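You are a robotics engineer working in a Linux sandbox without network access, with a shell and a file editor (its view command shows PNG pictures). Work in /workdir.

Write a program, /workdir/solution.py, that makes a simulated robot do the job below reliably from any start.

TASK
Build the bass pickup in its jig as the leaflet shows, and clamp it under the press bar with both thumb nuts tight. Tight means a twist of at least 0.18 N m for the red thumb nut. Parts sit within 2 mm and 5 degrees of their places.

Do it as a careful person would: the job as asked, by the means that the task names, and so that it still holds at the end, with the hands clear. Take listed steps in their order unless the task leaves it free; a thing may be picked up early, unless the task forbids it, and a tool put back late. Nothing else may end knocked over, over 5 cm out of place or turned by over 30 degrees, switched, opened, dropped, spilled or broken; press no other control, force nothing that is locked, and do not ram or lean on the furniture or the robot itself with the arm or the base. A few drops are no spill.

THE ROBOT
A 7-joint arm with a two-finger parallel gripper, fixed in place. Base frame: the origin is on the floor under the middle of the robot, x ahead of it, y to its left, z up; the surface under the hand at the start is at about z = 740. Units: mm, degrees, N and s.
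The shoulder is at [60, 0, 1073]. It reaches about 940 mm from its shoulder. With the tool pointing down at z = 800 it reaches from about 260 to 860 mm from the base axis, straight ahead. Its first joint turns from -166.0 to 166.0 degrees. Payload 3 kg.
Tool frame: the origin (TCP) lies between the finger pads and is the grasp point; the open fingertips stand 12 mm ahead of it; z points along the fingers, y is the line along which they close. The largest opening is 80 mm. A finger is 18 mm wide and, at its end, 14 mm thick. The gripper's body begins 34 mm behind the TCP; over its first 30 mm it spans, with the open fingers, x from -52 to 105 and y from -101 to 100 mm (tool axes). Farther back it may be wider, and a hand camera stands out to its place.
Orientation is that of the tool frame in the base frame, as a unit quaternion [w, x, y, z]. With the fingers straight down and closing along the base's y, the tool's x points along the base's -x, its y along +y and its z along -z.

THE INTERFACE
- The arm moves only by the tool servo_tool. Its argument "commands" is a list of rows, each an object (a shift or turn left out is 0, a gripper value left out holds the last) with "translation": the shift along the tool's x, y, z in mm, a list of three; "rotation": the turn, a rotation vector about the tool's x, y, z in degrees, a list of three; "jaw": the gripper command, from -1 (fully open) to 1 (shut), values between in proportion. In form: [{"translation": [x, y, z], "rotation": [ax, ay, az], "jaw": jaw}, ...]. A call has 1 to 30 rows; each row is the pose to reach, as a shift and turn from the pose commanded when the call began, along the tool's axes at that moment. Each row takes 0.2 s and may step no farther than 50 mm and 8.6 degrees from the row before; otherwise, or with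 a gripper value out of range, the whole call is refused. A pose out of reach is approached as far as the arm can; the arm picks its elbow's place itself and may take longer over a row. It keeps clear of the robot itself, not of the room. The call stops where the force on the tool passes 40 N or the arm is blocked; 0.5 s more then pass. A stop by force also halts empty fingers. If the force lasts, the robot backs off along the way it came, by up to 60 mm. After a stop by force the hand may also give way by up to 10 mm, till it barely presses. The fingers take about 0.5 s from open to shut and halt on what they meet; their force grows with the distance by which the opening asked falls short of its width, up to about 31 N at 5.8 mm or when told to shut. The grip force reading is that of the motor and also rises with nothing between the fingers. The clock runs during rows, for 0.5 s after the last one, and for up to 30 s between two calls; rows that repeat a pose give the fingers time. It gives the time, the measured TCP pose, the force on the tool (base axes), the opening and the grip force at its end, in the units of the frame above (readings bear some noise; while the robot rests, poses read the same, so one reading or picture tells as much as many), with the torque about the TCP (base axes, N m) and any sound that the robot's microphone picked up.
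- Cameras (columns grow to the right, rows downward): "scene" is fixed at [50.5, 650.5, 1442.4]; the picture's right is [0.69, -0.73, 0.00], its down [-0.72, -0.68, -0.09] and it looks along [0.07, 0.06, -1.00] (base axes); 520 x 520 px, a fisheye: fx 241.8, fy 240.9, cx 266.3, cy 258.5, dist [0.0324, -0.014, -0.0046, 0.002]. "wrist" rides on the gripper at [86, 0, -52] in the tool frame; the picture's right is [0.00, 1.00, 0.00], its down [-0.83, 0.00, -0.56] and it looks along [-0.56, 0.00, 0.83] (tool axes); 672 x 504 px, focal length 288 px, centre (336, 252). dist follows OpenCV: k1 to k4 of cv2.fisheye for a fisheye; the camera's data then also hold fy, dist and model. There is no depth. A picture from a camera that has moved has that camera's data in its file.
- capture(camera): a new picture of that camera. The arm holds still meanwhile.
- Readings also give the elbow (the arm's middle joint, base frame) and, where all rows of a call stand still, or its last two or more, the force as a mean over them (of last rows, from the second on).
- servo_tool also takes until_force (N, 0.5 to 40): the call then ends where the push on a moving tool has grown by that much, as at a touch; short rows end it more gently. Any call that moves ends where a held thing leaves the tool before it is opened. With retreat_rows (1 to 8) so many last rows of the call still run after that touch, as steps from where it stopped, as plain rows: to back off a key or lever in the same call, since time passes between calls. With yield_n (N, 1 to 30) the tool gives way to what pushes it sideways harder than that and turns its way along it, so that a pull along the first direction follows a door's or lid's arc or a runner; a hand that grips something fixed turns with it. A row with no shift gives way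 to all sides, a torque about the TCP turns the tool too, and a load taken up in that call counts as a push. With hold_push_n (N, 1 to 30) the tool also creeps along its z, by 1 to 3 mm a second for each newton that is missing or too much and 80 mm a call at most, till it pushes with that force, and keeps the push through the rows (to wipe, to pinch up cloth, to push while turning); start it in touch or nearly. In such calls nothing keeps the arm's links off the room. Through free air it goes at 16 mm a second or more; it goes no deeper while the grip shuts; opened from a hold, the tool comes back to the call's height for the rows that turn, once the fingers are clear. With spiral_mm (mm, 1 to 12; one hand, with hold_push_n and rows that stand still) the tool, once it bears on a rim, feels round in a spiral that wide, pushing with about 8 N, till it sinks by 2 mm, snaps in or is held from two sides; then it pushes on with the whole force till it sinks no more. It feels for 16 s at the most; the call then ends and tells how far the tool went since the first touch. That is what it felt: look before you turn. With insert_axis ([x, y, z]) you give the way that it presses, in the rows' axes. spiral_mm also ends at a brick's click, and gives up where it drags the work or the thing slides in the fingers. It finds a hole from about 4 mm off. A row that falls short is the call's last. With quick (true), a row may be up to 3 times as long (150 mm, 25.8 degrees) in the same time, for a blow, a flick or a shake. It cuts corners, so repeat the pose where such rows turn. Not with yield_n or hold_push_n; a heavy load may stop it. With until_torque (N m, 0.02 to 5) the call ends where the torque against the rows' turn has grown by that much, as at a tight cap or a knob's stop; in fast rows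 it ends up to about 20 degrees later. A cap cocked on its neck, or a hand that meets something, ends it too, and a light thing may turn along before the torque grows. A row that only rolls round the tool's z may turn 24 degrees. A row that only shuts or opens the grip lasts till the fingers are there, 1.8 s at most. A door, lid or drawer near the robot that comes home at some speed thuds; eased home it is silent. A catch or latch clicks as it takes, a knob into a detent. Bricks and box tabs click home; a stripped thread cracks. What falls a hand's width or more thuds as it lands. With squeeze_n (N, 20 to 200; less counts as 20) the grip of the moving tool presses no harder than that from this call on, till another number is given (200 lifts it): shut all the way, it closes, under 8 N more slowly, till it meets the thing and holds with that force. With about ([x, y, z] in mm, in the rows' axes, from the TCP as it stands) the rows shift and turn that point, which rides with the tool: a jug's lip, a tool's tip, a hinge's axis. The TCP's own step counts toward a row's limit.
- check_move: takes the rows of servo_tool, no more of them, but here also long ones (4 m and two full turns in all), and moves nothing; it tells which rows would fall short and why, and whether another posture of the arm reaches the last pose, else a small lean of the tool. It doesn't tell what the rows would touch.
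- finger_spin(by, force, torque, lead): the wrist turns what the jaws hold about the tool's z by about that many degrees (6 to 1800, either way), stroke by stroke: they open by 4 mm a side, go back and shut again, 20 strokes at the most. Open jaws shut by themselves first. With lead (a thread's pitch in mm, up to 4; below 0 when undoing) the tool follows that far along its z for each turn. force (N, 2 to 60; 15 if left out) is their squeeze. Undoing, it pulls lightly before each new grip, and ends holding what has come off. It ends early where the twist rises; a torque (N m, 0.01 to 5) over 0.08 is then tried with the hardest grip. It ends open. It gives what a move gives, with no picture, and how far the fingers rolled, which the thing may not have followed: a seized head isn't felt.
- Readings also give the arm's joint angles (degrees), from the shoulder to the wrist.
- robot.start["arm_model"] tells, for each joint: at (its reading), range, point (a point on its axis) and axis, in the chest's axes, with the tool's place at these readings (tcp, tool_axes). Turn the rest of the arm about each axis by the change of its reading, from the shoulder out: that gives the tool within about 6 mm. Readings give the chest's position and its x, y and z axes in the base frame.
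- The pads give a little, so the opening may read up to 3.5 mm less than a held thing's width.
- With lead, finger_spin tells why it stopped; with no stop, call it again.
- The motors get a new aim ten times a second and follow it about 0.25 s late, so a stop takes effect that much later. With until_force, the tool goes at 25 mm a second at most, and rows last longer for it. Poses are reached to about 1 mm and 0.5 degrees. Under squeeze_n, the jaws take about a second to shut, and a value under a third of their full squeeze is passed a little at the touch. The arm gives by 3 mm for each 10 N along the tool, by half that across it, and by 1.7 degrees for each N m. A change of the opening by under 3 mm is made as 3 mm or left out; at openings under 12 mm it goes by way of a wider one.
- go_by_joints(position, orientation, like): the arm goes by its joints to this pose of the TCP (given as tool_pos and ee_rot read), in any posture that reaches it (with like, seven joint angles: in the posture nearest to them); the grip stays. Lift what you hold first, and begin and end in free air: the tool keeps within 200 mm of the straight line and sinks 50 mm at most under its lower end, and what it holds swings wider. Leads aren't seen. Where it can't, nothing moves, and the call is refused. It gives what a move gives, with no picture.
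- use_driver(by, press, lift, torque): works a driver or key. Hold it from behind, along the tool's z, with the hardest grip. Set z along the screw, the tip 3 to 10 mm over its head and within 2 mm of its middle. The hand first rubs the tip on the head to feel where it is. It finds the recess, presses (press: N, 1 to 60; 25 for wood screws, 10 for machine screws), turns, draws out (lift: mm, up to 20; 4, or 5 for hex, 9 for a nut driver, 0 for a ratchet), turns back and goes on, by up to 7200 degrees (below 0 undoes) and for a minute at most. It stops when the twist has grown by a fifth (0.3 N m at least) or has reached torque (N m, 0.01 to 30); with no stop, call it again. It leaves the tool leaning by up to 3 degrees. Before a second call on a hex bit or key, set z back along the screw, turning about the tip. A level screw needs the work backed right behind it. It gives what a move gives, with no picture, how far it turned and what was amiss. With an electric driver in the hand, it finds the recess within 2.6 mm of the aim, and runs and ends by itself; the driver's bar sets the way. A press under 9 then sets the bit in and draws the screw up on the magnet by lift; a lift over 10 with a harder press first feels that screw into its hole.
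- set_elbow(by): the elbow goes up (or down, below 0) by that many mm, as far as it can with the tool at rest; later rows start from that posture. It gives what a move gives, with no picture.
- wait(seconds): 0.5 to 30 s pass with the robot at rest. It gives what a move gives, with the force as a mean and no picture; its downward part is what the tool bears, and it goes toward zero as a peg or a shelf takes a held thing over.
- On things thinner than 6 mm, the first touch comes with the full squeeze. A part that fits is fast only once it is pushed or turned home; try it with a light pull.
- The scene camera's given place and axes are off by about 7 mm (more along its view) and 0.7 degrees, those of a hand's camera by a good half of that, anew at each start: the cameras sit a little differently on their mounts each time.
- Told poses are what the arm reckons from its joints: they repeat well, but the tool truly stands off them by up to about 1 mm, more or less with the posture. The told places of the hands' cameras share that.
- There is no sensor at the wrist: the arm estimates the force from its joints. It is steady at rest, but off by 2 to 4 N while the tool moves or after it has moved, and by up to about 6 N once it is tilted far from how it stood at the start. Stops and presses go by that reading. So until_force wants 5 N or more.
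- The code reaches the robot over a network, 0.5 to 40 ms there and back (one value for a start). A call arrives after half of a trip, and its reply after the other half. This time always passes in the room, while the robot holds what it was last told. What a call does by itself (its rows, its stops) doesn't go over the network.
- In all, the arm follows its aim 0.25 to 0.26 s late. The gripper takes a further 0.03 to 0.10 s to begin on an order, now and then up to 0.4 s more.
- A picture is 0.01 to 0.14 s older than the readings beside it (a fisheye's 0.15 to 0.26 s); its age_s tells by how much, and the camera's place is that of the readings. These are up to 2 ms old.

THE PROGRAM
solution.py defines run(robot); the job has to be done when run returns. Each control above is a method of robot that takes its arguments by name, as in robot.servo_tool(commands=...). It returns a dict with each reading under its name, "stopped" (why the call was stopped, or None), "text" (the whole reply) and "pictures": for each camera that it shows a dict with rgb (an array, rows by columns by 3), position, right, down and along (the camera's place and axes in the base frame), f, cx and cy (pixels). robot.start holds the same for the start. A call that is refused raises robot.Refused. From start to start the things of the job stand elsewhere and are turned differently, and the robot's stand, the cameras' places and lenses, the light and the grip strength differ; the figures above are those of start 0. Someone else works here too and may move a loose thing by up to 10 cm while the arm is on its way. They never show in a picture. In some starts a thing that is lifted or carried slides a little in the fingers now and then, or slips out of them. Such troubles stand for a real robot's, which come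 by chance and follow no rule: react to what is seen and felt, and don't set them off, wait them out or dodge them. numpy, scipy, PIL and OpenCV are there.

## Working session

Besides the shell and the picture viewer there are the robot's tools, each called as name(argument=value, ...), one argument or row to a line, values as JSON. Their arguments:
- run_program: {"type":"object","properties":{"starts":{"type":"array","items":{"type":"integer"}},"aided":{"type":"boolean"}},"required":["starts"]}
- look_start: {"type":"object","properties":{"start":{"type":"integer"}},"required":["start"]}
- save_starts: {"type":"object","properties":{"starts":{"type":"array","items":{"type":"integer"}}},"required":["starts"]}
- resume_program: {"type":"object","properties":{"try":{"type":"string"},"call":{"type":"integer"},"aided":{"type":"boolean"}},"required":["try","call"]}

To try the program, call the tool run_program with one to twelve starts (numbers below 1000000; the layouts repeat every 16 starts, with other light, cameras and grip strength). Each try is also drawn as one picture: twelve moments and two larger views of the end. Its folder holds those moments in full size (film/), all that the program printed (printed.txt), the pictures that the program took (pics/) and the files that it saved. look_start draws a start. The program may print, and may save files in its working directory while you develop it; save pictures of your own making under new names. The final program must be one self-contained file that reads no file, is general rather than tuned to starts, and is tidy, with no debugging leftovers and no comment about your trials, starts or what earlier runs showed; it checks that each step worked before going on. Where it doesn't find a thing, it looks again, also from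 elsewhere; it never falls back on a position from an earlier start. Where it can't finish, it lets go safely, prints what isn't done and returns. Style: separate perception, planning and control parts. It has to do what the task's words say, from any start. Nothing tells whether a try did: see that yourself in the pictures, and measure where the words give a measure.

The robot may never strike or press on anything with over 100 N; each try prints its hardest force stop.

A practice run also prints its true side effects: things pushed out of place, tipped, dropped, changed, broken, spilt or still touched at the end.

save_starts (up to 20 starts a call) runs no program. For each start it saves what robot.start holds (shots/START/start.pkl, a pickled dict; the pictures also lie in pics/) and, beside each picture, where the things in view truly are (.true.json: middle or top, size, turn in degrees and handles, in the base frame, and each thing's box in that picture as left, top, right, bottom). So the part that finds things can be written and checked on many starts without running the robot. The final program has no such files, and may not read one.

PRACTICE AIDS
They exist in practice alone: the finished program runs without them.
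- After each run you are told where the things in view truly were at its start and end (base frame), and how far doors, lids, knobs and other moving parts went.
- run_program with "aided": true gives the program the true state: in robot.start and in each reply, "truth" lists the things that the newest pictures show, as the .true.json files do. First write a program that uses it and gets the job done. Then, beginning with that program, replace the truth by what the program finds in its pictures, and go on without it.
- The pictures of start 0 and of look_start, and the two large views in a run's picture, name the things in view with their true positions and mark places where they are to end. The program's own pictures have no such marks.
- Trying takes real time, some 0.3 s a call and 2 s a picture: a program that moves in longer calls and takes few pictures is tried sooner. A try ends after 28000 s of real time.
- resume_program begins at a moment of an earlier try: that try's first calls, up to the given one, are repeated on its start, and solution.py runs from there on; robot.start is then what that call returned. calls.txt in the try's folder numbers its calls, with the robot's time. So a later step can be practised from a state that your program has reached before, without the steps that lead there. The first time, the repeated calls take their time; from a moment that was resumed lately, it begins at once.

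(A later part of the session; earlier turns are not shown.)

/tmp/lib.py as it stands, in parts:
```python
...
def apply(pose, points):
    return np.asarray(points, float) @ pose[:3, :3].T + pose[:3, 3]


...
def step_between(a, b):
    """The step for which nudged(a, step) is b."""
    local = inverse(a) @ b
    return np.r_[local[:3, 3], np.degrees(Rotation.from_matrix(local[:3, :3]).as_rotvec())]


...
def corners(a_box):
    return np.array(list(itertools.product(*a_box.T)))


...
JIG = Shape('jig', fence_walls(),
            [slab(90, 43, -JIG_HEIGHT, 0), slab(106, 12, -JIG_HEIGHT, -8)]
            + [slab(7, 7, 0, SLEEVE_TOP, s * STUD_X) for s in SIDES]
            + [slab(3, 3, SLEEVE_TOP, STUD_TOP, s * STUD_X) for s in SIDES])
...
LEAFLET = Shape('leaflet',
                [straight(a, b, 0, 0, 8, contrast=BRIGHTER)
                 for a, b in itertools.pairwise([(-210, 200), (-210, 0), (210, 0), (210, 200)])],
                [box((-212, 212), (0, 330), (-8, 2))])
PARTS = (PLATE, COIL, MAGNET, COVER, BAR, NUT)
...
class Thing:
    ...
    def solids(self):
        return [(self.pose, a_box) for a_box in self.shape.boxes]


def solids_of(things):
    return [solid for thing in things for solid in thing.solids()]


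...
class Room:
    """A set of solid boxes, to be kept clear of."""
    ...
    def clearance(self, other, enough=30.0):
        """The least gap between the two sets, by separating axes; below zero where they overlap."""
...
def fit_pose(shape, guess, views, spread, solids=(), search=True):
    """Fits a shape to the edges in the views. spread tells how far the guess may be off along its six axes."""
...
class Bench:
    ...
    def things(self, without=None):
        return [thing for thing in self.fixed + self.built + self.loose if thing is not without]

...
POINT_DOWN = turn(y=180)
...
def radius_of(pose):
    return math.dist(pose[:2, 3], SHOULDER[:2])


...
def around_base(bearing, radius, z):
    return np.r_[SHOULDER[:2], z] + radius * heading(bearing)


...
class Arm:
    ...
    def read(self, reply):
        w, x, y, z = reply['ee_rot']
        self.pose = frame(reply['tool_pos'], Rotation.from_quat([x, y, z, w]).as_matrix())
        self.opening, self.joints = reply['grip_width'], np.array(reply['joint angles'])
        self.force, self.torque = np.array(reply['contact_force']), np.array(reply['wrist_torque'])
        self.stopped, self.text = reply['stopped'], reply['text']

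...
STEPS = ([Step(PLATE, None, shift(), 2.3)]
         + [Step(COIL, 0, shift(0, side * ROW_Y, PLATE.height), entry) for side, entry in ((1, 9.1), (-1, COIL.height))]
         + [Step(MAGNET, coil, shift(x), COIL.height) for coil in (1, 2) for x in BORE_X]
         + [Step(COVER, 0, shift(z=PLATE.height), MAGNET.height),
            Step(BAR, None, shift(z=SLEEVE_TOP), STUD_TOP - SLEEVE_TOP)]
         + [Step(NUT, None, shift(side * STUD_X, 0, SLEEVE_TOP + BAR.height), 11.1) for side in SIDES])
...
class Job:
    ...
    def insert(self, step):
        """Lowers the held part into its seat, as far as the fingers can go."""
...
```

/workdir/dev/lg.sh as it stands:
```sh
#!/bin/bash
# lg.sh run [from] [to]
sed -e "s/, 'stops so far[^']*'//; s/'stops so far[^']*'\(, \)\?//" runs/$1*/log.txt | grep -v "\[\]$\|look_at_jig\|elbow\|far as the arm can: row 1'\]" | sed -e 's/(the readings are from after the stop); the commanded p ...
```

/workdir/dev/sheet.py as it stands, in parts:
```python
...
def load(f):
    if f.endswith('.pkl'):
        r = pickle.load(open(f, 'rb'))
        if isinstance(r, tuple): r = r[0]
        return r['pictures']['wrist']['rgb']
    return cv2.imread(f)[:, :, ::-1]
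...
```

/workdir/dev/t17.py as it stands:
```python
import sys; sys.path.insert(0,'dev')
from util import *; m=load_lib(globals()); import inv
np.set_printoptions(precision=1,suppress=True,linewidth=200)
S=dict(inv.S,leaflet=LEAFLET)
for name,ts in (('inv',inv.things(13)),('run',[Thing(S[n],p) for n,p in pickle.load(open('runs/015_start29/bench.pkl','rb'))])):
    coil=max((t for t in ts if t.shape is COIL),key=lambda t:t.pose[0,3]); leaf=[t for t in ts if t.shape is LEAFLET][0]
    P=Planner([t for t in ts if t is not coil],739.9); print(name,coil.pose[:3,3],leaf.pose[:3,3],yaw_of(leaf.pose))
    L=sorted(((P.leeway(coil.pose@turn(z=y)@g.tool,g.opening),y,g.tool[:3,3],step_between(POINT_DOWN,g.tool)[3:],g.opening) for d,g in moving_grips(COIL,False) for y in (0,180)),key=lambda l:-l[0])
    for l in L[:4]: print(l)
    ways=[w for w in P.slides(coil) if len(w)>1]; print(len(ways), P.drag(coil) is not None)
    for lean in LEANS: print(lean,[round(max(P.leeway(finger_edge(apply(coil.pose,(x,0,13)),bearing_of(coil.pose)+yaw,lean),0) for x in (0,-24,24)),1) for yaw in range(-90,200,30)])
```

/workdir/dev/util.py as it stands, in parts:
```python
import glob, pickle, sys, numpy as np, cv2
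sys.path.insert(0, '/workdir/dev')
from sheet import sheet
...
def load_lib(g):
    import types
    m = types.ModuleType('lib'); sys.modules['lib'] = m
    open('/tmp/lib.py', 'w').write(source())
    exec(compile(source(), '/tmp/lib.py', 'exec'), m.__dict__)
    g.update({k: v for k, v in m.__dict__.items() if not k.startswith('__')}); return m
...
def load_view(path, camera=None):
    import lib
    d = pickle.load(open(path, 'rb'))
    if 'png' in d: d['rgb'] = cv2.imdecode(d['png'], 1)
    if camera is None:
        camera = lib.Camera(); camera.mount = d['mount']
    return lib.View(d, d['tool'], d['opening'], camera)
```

```bash
cd /workdir; time python3 dev/t17.py; W=200 dev/lg.sh 015_start29 1 60
```

```text
inv [719.  408.1 740.1] [799.9 263.8 745.2] -84.01836078583598
(0.8984499978974441, 0, array([-22. ,   0.5,  17.4]), array([  5.2, -10. ,  -0.5]), np.float64(28.6))
(0.8963868042458216, 0, array([-31.4,   0.5,  16.1]), array([ 5.3,  0. , -0. ]), np.float64(28.6))
(0.7493168298944042, 0, array([-11.5,   0.5,  17.4]), array([  5.2, -10. ,  -0.5]), np.float64(28.6))
(0.7472876250704132, 0, array([-20.9,   0.5,  16.1]), array([ 5.3,  0. , -0. ]), np.float64(28.6))
632 True
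0 [-2.5, 9.0, 9.0, 5.2, 1.2, 0.0, -2.5, 9.0, 9.0, 5.2]
10 [-0.1, 3.2, 9.0, 5.2, 4.7, 1.1, -4.0, 3.6, -1.0, -0.4]
-10 [-4.0, 4.5, 9.0, 4.4, -1.0, -1.0, 0.4, 9.0, 9.0, 5.2]
20 [4.9, -6.6, 9.0, -4.7, 6.5, -2.1, -9.9, -1.0, -1.0, -1.0]
-20 [-9.9, -1.0, -1.0, -1.0, -1.0, -1.0, 6.7, 9.0, 7.7, 4.4]
28 [-1.0, -12.5, 7.0, -12.9, 4.7, -6.2, -14.9, -1.0, -1.0, -1.0]
-28 [-14.9, -1.0, -1.0, -1.0, -1.0, -1.0, 9.0, 2.3, -0.2, 4.4]
35 [-1.0, -16.5, -1.0, -1.0, -1.0, -10.0, -1.0, -1.0, -1.0, -1.0]
-35 [-1.0, -1.0, -1.0, -1.0, -1.0, -1.0, 6.8, -5.2, -1.0, -1.0]
45 [-1.0, -1.0, -1.0, -1.0, -1.0, -1.0, -1.0, -1.0, -1.0, -1.0]
-45 [-1.0, -1.0, -1.0, -1.0, -1.0, -1.0, -1.0, -1.0, -1.0, -12.5]
run [717.5 406.7 739.8] [797.7 263.1 744.6] -84.07881234465961
(0.34604822984458394, 0, array([-31.4,   0.5,  16.1]), array([ 5.3,  0. , -0. ]), np.float64(28.6))
(0.33258657553010806, 0, array([-22. ,   0.5,  17.4]), array([  5.2, -10. ,  -0.5]), np.float64(28.6))
(0.17896744238883144, 0, array([-20.9,   0.5,  16.1]), array([ 5.3,  0. , -0. ]), np.float64(28.6))
(0.1654631780726845, 0, array([-11.5,   0.5,  17.4]), array([  5.2, -10. ,  -0.5]), np.float64(28.6))
620 False
0 [-2.7, 9.0, 9.0, 4.5, 0.5, -0.6, -2.7, 9.0, 9.0, 4.5]
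10 [-0.8, 2.9, 9.0, 4.5, 4.1, 0.5, -4.6, 2.8, -1.0, -1.0]
-10 [-4.6, 4.2, 9.0, 4.3, -1.0, -1.0, -0.3, 9.0, 9.0, 4.5]
20 [-1.0, -7.0, 9.0, -5.4, 6.5, -2.7, -10.5, -1.0, -1.0, -1.0]
-20 [-10.5, -1.0, -1.0, -1.0, -1.0, -1.0, 6.0, 9.0, 7.2, 4.3]
28 [-1.0, -12.5, 6.8, -12.7, 4.5, -6.5, -15.4, -1.0, -1.0, -1.0]
-28 [-15.4, -1.0, -1.0, -1.0, -1.0, -1.0, 9.0, 1.9, 0.0, 4.3]
35 [-1.0, -16.0, -1.0, -13.1, -1.0, -10.5, -19.8, -1.0, -1.0, -1.0]
-35 [-19.8, -1.0, -1.0, -1.0, -1.0, -1.0, 6.6, -5.7, -1.0, -1.0]
45 [-1.0, -1.0, -1.0, -1.0, -1.0, -1.0, -1.0, -1.0, -1.0, -1.0]
-45 [-1.0, -1.0, -1.0, -1.0, -1.0, -1.0, -1.0, -1.0, -1.0, -12.1]

take_stock() #0
build(baseplate) #54
take(baseplate@[410.8 567.8 740.4]/y79/t0, G[-0.   0.  12.6] y0 t0 o65) #55
fit refit v24 baseplate q0.79 s1.00 [ 1.2 -0.2  0.  -0.  -0.  -0.1]
lower(25.6, 2.0) #57 -> 0.4
fit refit v25 baseplate q0.87 s1.00 [-1.   0.1 -0.1  0.  -0.   0. ]
fit fit_hold v26 baseplate q0.80 s0.91 [-0.2 -0.1  0.1  0.2  0.  -0.2] -> True
insert(baseplate) #63
fit fit_hold v27 baseplate q0.72 s0.91 [-0.2 -0.   0.1 -0.   0.1 -0. ]
lined [-0.5 -0.3 -0. ] [ 0.5  0.1  0.1 -0.2 -0. ]
lower(6.9) #68 -> 2.1
aside [-0.2 -0.1 -0.1 -0.  -0. ]
let_go() #69 -> baseplate@[644.8 400.1 756.4]/y90/t0
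seen_in_place(baseplate) #70
fit look_at_seat v28 baseplate q0.88 s0.89 [ 0.1 -0.   0.1  0.1  0.  -0. ]
fit look_at_seat v28 baseplate q0.88 s0.89 [ 0.1 -0.   0.   0.  -0.  -0. ] -> [644.8 399.8 756.3]
build(coil) #72
take(coil@[514.1 428.3 739.8]/y172/t0, G[-0.  0. 21.] y0 t0 o36) #72
fit refit v29 coil q0.77 s1.00 [ 0.4 -0.3  0.1 -0.  -0.   0.1]
lower(18.2, 2.0) #74 -> -0.4
fit refit v30 coil q0.79 s1.00 [-0.2 -0.1  0.1 -0.  -0.  -0.1]
fit fit_hold v31 coil q0.81 s0.92 [ 0.1 -0.1  0.   0.1 -0.  -0.1] -> True
insert(coil) #79
fit fit_hold v32 coil q0.82 s0.92 [ 0.1  0.  -0.   0.1 -0.1 -0. ]
lined [0.1 0.  0. ] [ 0.2  0.1 -0.  -0.   0. ]
lower(13.8) #84 -> 1.8
aside [-0.2 -0.1  0.1 -0.1  0. ]
let_go() #85 -> coil@[633.8 400.1 756.5]/y89/t0
seen_in_place(coil) #86
fit look_at_seat v33 coil q0.87 s1.00 [ 0.1 -0.2 -0.3  0.2  0.1 -0.1]
fit look_at_seat v33 coil q0.85 s1.00 [-0.  -0.2 -0.   0.   0.  -0.1] -> [633.8 399.8 759.2]
build(coil) #88
take(thumb nut@[707.5 311.6 739.9]/y-0/t0, G[ 0.  -0.  16.5] y165 t0 o40) #88
fit refit v34 thumb nut q0.77 s1.00 [ 0.2  0.6  0.  -0.   0.  -0. ]
lower(22.0, 2.0) #92 -> -0.2
fit refit v35 thumb nut q0.73 s1.00 [-0.1 -0.1 -0.  -0.   0.  -0. ]
fit fit_hold v36 thumb nut q0.74 s0.74 [ 0.1 -0.1 -0.1  0.1  0.5 -0. ] -> True
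set_down() #97
lower(11.0) #98
* t197 [721.4 320.4 756.2] F [-1.5  0.7  2.2] o 24.6 ["stopped in row 12: touch"] -> 2.3
let_go() #99 -> thumb nut@[720.6 319.8 740. ]/y180/t0
take(thumb nut@[720.6 319.8 739.9]/y180/t0, G[-0.   0.  16.5] y-30 t0 o40) #102
fit refit v37 thumb nut q0.76 s1.00 [-0.1 -0.5  0.  -0.  -0.  -0. ]
lower(22.7, 2.0) #106 -> -0.6
fit refit v38 thumb nut q0.72 s1.00 [-0.3  0.1 -0.1  0.  -0.   0. ]
fit fit_hold v39 thumb nut q0.72 s0.74 [ 0.1 -0.1 -0.   0.   0.1  0. ] -> True
set_down() #112
lower(11.0) #113 -> 3.1
let_go() #114 -> thumb nut@[720.2 320.3 737. ]/y180/t0
take(thumb nut@[720.2 320.3 739.9]/y180/t0, G[-0.   0.  16.5] y-30 t0 o40) #116
fit refit v40 thumb nut q0.77 s1.00 [-0.2 -0.4  0.  -0.  -0.  -0. ]
lower(22.6, 2.0) #118 -> -0.1
fit refit v41 thumb nut q0.66 s1.00 [-0.2  0.3  0.  -0.  -0.  -0. ]
fit fit_hold v42 thumb nut q0.74 s0.74 [ 0.  -0.1 -0.1  0.   0.6 -0. ] -> True
set_down() #123
lower(11.0) #124 -> 3.6
let_go() #125 -> thumb nut@[720.4 320.3 737.3]/y180/t0
take(thumb nut@[720.4 320.3 739.9]/y180/t0, G[-0.   0.  16.5] y-30 t0 o40) #127
fit refit v43 thumb nut q0.77 s1.00 [-0.4 -0.1  0.  -0.  -0.  -0. ]
real	1m13.781s
user	1m13.400s
sys	0m0.146s
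```

```bash
cd /workdir; ls dev; cat > dev/top.py <<'E'
import sys; sys.path.insert(0,'/workdir/dev')
import numpy as np, cv2, lib
def top(things, extra=(), centre=None, half=330, scale=1.2, text=''):
    c=things[0].pose[:2,3] if centre is None else np.array(centre); n=int(2*half*scale)
    im=np.full((n,n,3),40,np.uint8)
    px=lambda p: np.c_[(c[1]-p[:,1]+half)*scale,(c[0]-p[:,0]+half)*scale].astype(np.int32)
    for t in things:
        for pose,b in t.solids():
            cv2.polylines(im,[cv2.convexHull(px(lib.apply(pose,lib.corners(b))))],True,(255,255,255) if t.shape in lib.PARTS else (255,160,80),1)
        cv2.putText(im,t.shape.name[:4],tuple(map(int,px(t.pose[None,:3,3])[0])),0,0.35,(0,255,255),1)
    for pts,col in extra: cv2.polylines(im,[px(np.array(pts))],False,col,1)
    for r in (400,775,840):
        cv2.polylines(im,[px(np.array([lib.around_base(a,r,0) for a in range(-60,100,2)]))],False,(90,90,90),1)
    cv2.putText(im,text,(4,14),0,0.5,(0,255,0),1)
    return im
E
cat > dev/t18.py <<'E'
import sys; sys.path.insert(0,'dev')
from util import *; m=load_lib(globals()); import inv; from top import top
S=dict(inv.S,leaflet=LEAFLET)
ts=[Thing(S[n],p) for n,p in pickle.load(open('runs/015_start29/bench.pkl','rb'))]
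cv2.imwrite('view/a.png',top(ts,half=380,scale=1.1))
E
python3 dev/t18.py
```

```text
base.py
build.py
cal16.pkl
dbg.py
ed.py
inv.py
inv0.pkl
inv1.pkl
kin.py
lg.sh
m1.py
m2.py
m3.py
m4.py
m5.py
met.py
par0.pkl
rebuild.py
sheet.py
show.py
t1.py
t10.py
t11.py
t12.py
t13.py
t14.py
t15.py
t16.py
t17.py
t2.py
t3.py
t4.py
t5.py
t6.py
t7.py
t8.py
t9.py
truth.py
util.py
x1.py
x2.py
x3.py
x4.py
x5.py
x6.py
x7.py
x8.py
x_survey.py
xlib.py
xpick.py
```

View /workdir/view/a.png

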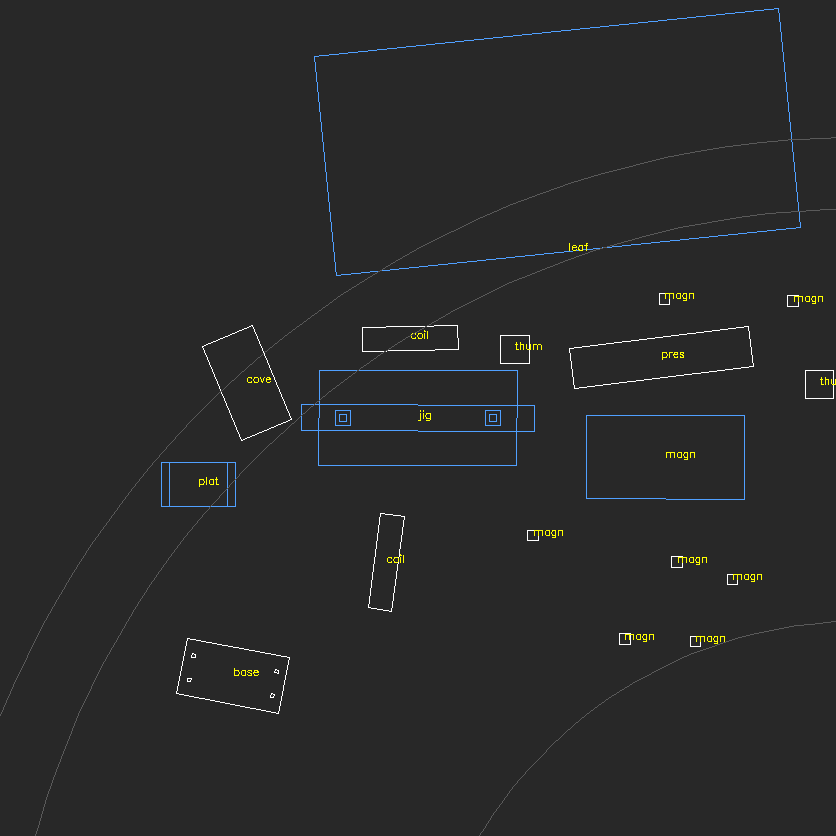

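```bash
cd /workdir; cat > dev/t19.py <<'E'
# seat check: quality with the part there, and on the picture of the step before (seat empty)
import sys,re; sys.path.insert(0,'dev')
from util import *; m=load_lib(globals()); import inv
S=dict(inv.S,leaflet=LEAFLET); T={}; F={}
for run in sorted(glob.glob('runs/01[35]*')):
    L=open(run+'/log.txt').read(); vs=[]
    for v,n in re.findall(r'fit look_at_seat v(\d+) ([a-z ]+) q',L):
        if int(v) not in [a for a,b in vs]: vs.append((int(v),n))
    names=[n for v,n in vs]
    if names[:13]!=[s.shape.name for s in STEPS[:13]] or len(names)<15: print(run,'skip'); continue
    vs=vs[:13]+[vs[14],vs[-1]]
    jig=pickle.load(open(run+'/bench.pkl','rb'))[0][1]
    seats=[]
    for s in STEPS: seats.append((jig if s.base is None else seats[s.base])@s.seat)
    v0=load_view(f'{run}/v_{vs[0][0]:03d}.pkl')
    if (v0.tool@POINT_DOWN)[:3,0]@jig[:3,0]<0: print('flip')
    for k,s in enumerate(STEPS):
        solids=solids_of([Thing(JIG,jig)]+[Thing(a.shape,p) for a,p in zip(STEPS[:k],seats)])
        spread=(0.4,0.4,2,0,0,0) if s.shape.round else (0.5,0.5,2,1,1,1.2)
        for D,j in ((T,k),(F,k-1)):
            if j<0: continue
            view=load_view(f'{run}/v_{vs[j][0]:03d}.pkl'); f=fit_pose(s.shape,seats[k],[view],spread,solids); off=step_between(seats[k],f.pose)
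            ok=np.linalg.norm(off[:3])<1.8 and np.linalg.norm(off[3:])<3
            D.setdefault(s.shape.name,[]).append((round(f.quality,2),ok))
for n in T: print(n,'true',sorted(q for q,ok in T[n])[:8],'notok',sum(not ok for q,ok in T[n]),'| false',sorted((q,int(ok)) for q,ok in F.get(n,[]))[-7:])
E
time python3 dev/t19.py
```

```text
runs/013_start17 skip
runs/013_start18 skip
runs/013_start19 skip
runs/013_start20 skip
runs/015_start23 skip
runs/015_start24 skip
runs/015_start26 skip
runs/015_start29 skip
runs/015_start30 skip
baseplate true [0.82, 0.88, 0.88, 0.89, 0.92, 0.94, 0.96] notok 0 | false []
coil true [0.78, 0.79, 0.79, 0.84, 0.87, 0.87, 0.88, 0.9] notok 0 | false [(0.15, 1), (0.15, 1), (0.15, 1), (0.16, 1), (0.16, 1), (0.17, 0), (0.2, 1)]
magnet true [0.48, 0.54, 0.54, 0.58, 0.58, 0.6, 0.61, 0.61] notok 1 | false [(0.38, 0), (0.38, 0), (0.39, 0), (0.39, 1), (0.42, 0), (0.55, 0), (0.63, 0)]
cover true [0.88, 0.94, 0.95, 0.96, 0.97, 0.97, 0.99] notok 0 | false [(0.33, 0), (0.34, 1), (0.4, 0), (0.48, 0), (0.49, 0), (0.58, 0), (0.59, 0)]
press bar true [0.86, 0.88, 0.88, 0.91, 0.92, 0.93, 0.93] notok 0 | false [(0.17, 1), (0.2, 0), (0.22, 1), (0.23, 0), (0.24, 0), (0.25, 0), (0.27, 0)]
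thumb nut true [0.69, 0.73, 0.77, 0.77, 0.79, 0.79, 0.8, 0.81] notok 0 | false [(0.16, 1), (0.16, 1), (0.17, 1), (0.18, 1), (0.18, 1), (0.18, 1), (0.26, 1)]
real	0m5.350s
user	0m9.367s
sys	0m0.240s
```

```bash
cd /workdir; cat dev/ed.py; cat dev/inv.py; cat runs/015_start30/calls.txt | sed -n 56,70p; ls runs/015_start30/film
```

```text
def sub(path, old, new):
    path = '/workdir/' + path; s = open(path).read(); assert s.count(old) == 1, (path, old, s.count(old)); open(path, 'w').write(s.replace(old, new))
def between(path, first, until, new):
    path = '/workdir/' + path; s = open(path).read(); assert s.count(first) == 1, (first, s.count(first)); a = s.index(first); b = s.index(until, a + 1) if until else len(s); open(path, 'w').write(s[:a] + new + s[b:])
import pickle, lib, numpy as np, cv2
S={x.name:x for x in (lib.JIG,lib.HOLDER,lib.REST)+lib.PARTS}; S['LEAF']=lib.LEAFLET
INV={**pickle.load(open('/workdir/dev/inv0.pkl','rb')),**pickle.load(open('/workdir/dev/inv1.pkl','rb'))}
def things(s): return [lib.Thing(S[n],p.copy()) for n,p in INV[s]]
COL={'jig':(150,150,255),'magnet holder':(200,160,100),'plate rest':(200,160,100),'baseplate':(255,255,0),'coil':(0,255,0),'magnet':(255,255,255),'cover':(255,220,200),'press bar':(180,90,60),'thumb nut':(255,0,0),'leaflet':(120,120,120)}
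def plot(ts,text='',k=0.4,extra=()):
    im=np.zeros((int(1050*k),int(1400*k),3),np.uint8)
    P=lambda p:np.c_[(900-np.atleast_2d(p)[:,1])*k,(1000-np.atleast_2d(p)[:,0])*k]
    c=P([60,0])[0].astype(int); cv2.circle(im,tuple(int(v) for v in c),int(792*k),(70,70,70))
    for col,solids in [(COL[t.shape.name],t.solids()) for t in ts]+list(extra):
        for pose,b in solids:
            h=cv2.convexHull((P(lib.apply(pose,lib.corners(b)))*16).astype(np.int32)); cv2.polylines(im,[h],True,col,1,cv2.LINE_AA,4)
    cv2.putText(im,text,(5,20),0,0.6,(255,255,255)); return im
56 107.8 s set_elbow
57 112.0 s servo_tool
58 112.0 s capture
59 113.1 s servo_tool
60 114.0 s servo_tool
61 117.2 s servo_tool
62 117.2 s capture
63 118.2 s servo_tool
64 119.6 s servo_tool
65 121.1 s servo_tool
66 122.5 s servo_tool
67 123.6 s servo_tool
68 126.4 s servo_tool
69 126.4 s capture
70 129.2 s servo_tool
00_0s.png
01_39s.png
02_79s.png
03_148s.png
04_225s.png
05_355s.png
06_457s.png
07_655s.png
08_929s.png
09_1159s.png
10_1363s.png
11_1564s.png
```

```bash
cd /workdir; cat > dev/t20.py <<'E'
import sys; sys.path.insert(0,'dev')
from util import *; m=load_lib(globals()); import inv; from top import top
ims=[top(inv.things(s),half=430,scale=0.45,text=str(s)) for s in range(16)]
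cv2.imwrite('view/a.png',np.vstack([np.hstack(ims[k:k+4]) for k in range(0,16,4)]))
for s in range(16):
    ts=inv.things(s); g=[]
    for t in ts:
        if t.shape in PARTS: g.append((round(Room(t.solids()).clearance(Room(solids_of(o for o in ts if o is not t)),100)),t.shape.name[:4]))
    print(s,sorted(g)[:4],'r',round(min(radius_of(t.pose) for t in ts if t.shape in PARTS)),round(max(radius_of(t.pose) for t in ts if t.shape in PARTS)))
E
python3 dev/t20.py
```

```text
0 [(11, 'coil'), (13, 'magn'), (20, 'magn'), (20, 'magn')] r 404 841
1 [(18, 'coil'), (21, 'magn'), (36, 'magn'), (36, 'thum')] r 382 807
2 [(1, 'base'), (16, 'coil'), (19, 'magn'), (20, 'magn')] r 323 835
3 [(16, 'magn'), (22, 'magn'), (27, 'base'), (27, 'magn')] r 422 849
4 [(18, 'magn'), (21, 'magn'), (25, 'pres'), (31, 'magn')] r 456 857
5 [(14, 'thum'), (24, 'magn'), (24, 'magn'), (25, 'magn')] r 481 839
6 [(20, 'magn'), (21, 'pres'), (25, 'coil'), (25, 'magn')] r 484 859
7 [(16, 'magn'), (16, 'magn'), (21, 'coil'), (24, 'magn')] r 565 844
8 [(12, 'thum'), (30, 'magn'), (33, 'magn'), (33, 'thum')] r 430 792
9 [(0, 'base'), (24, 'magn'), (31, 'magn'), (31, 'pres')] r 414 876
10 [(17, 'coil'), (21, 'magn'), (24, 'thum'), (25, 'coil')] r 361 787
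11 [(4, 'coil'), (4, 'magn'), (17, 'pres'), (23, 'magn')] r 367 850
12 [(1, 'base'), (18, 'coil'), (18, 'magn'), (19, 'magn')] r 362 862
13 [(7, 'thum'), (9, 'cove'), (18, 'coil'), (26, 'pres')] r 412 832
14 [(-1, 'base'), (21, 'magn'), (21, 'magn'), (22, 'magn')] r 506 885
15 [(10, 'thum'), (15, 'magn'), (21, 'magn'), (22, 'magn')] r 447 780
```

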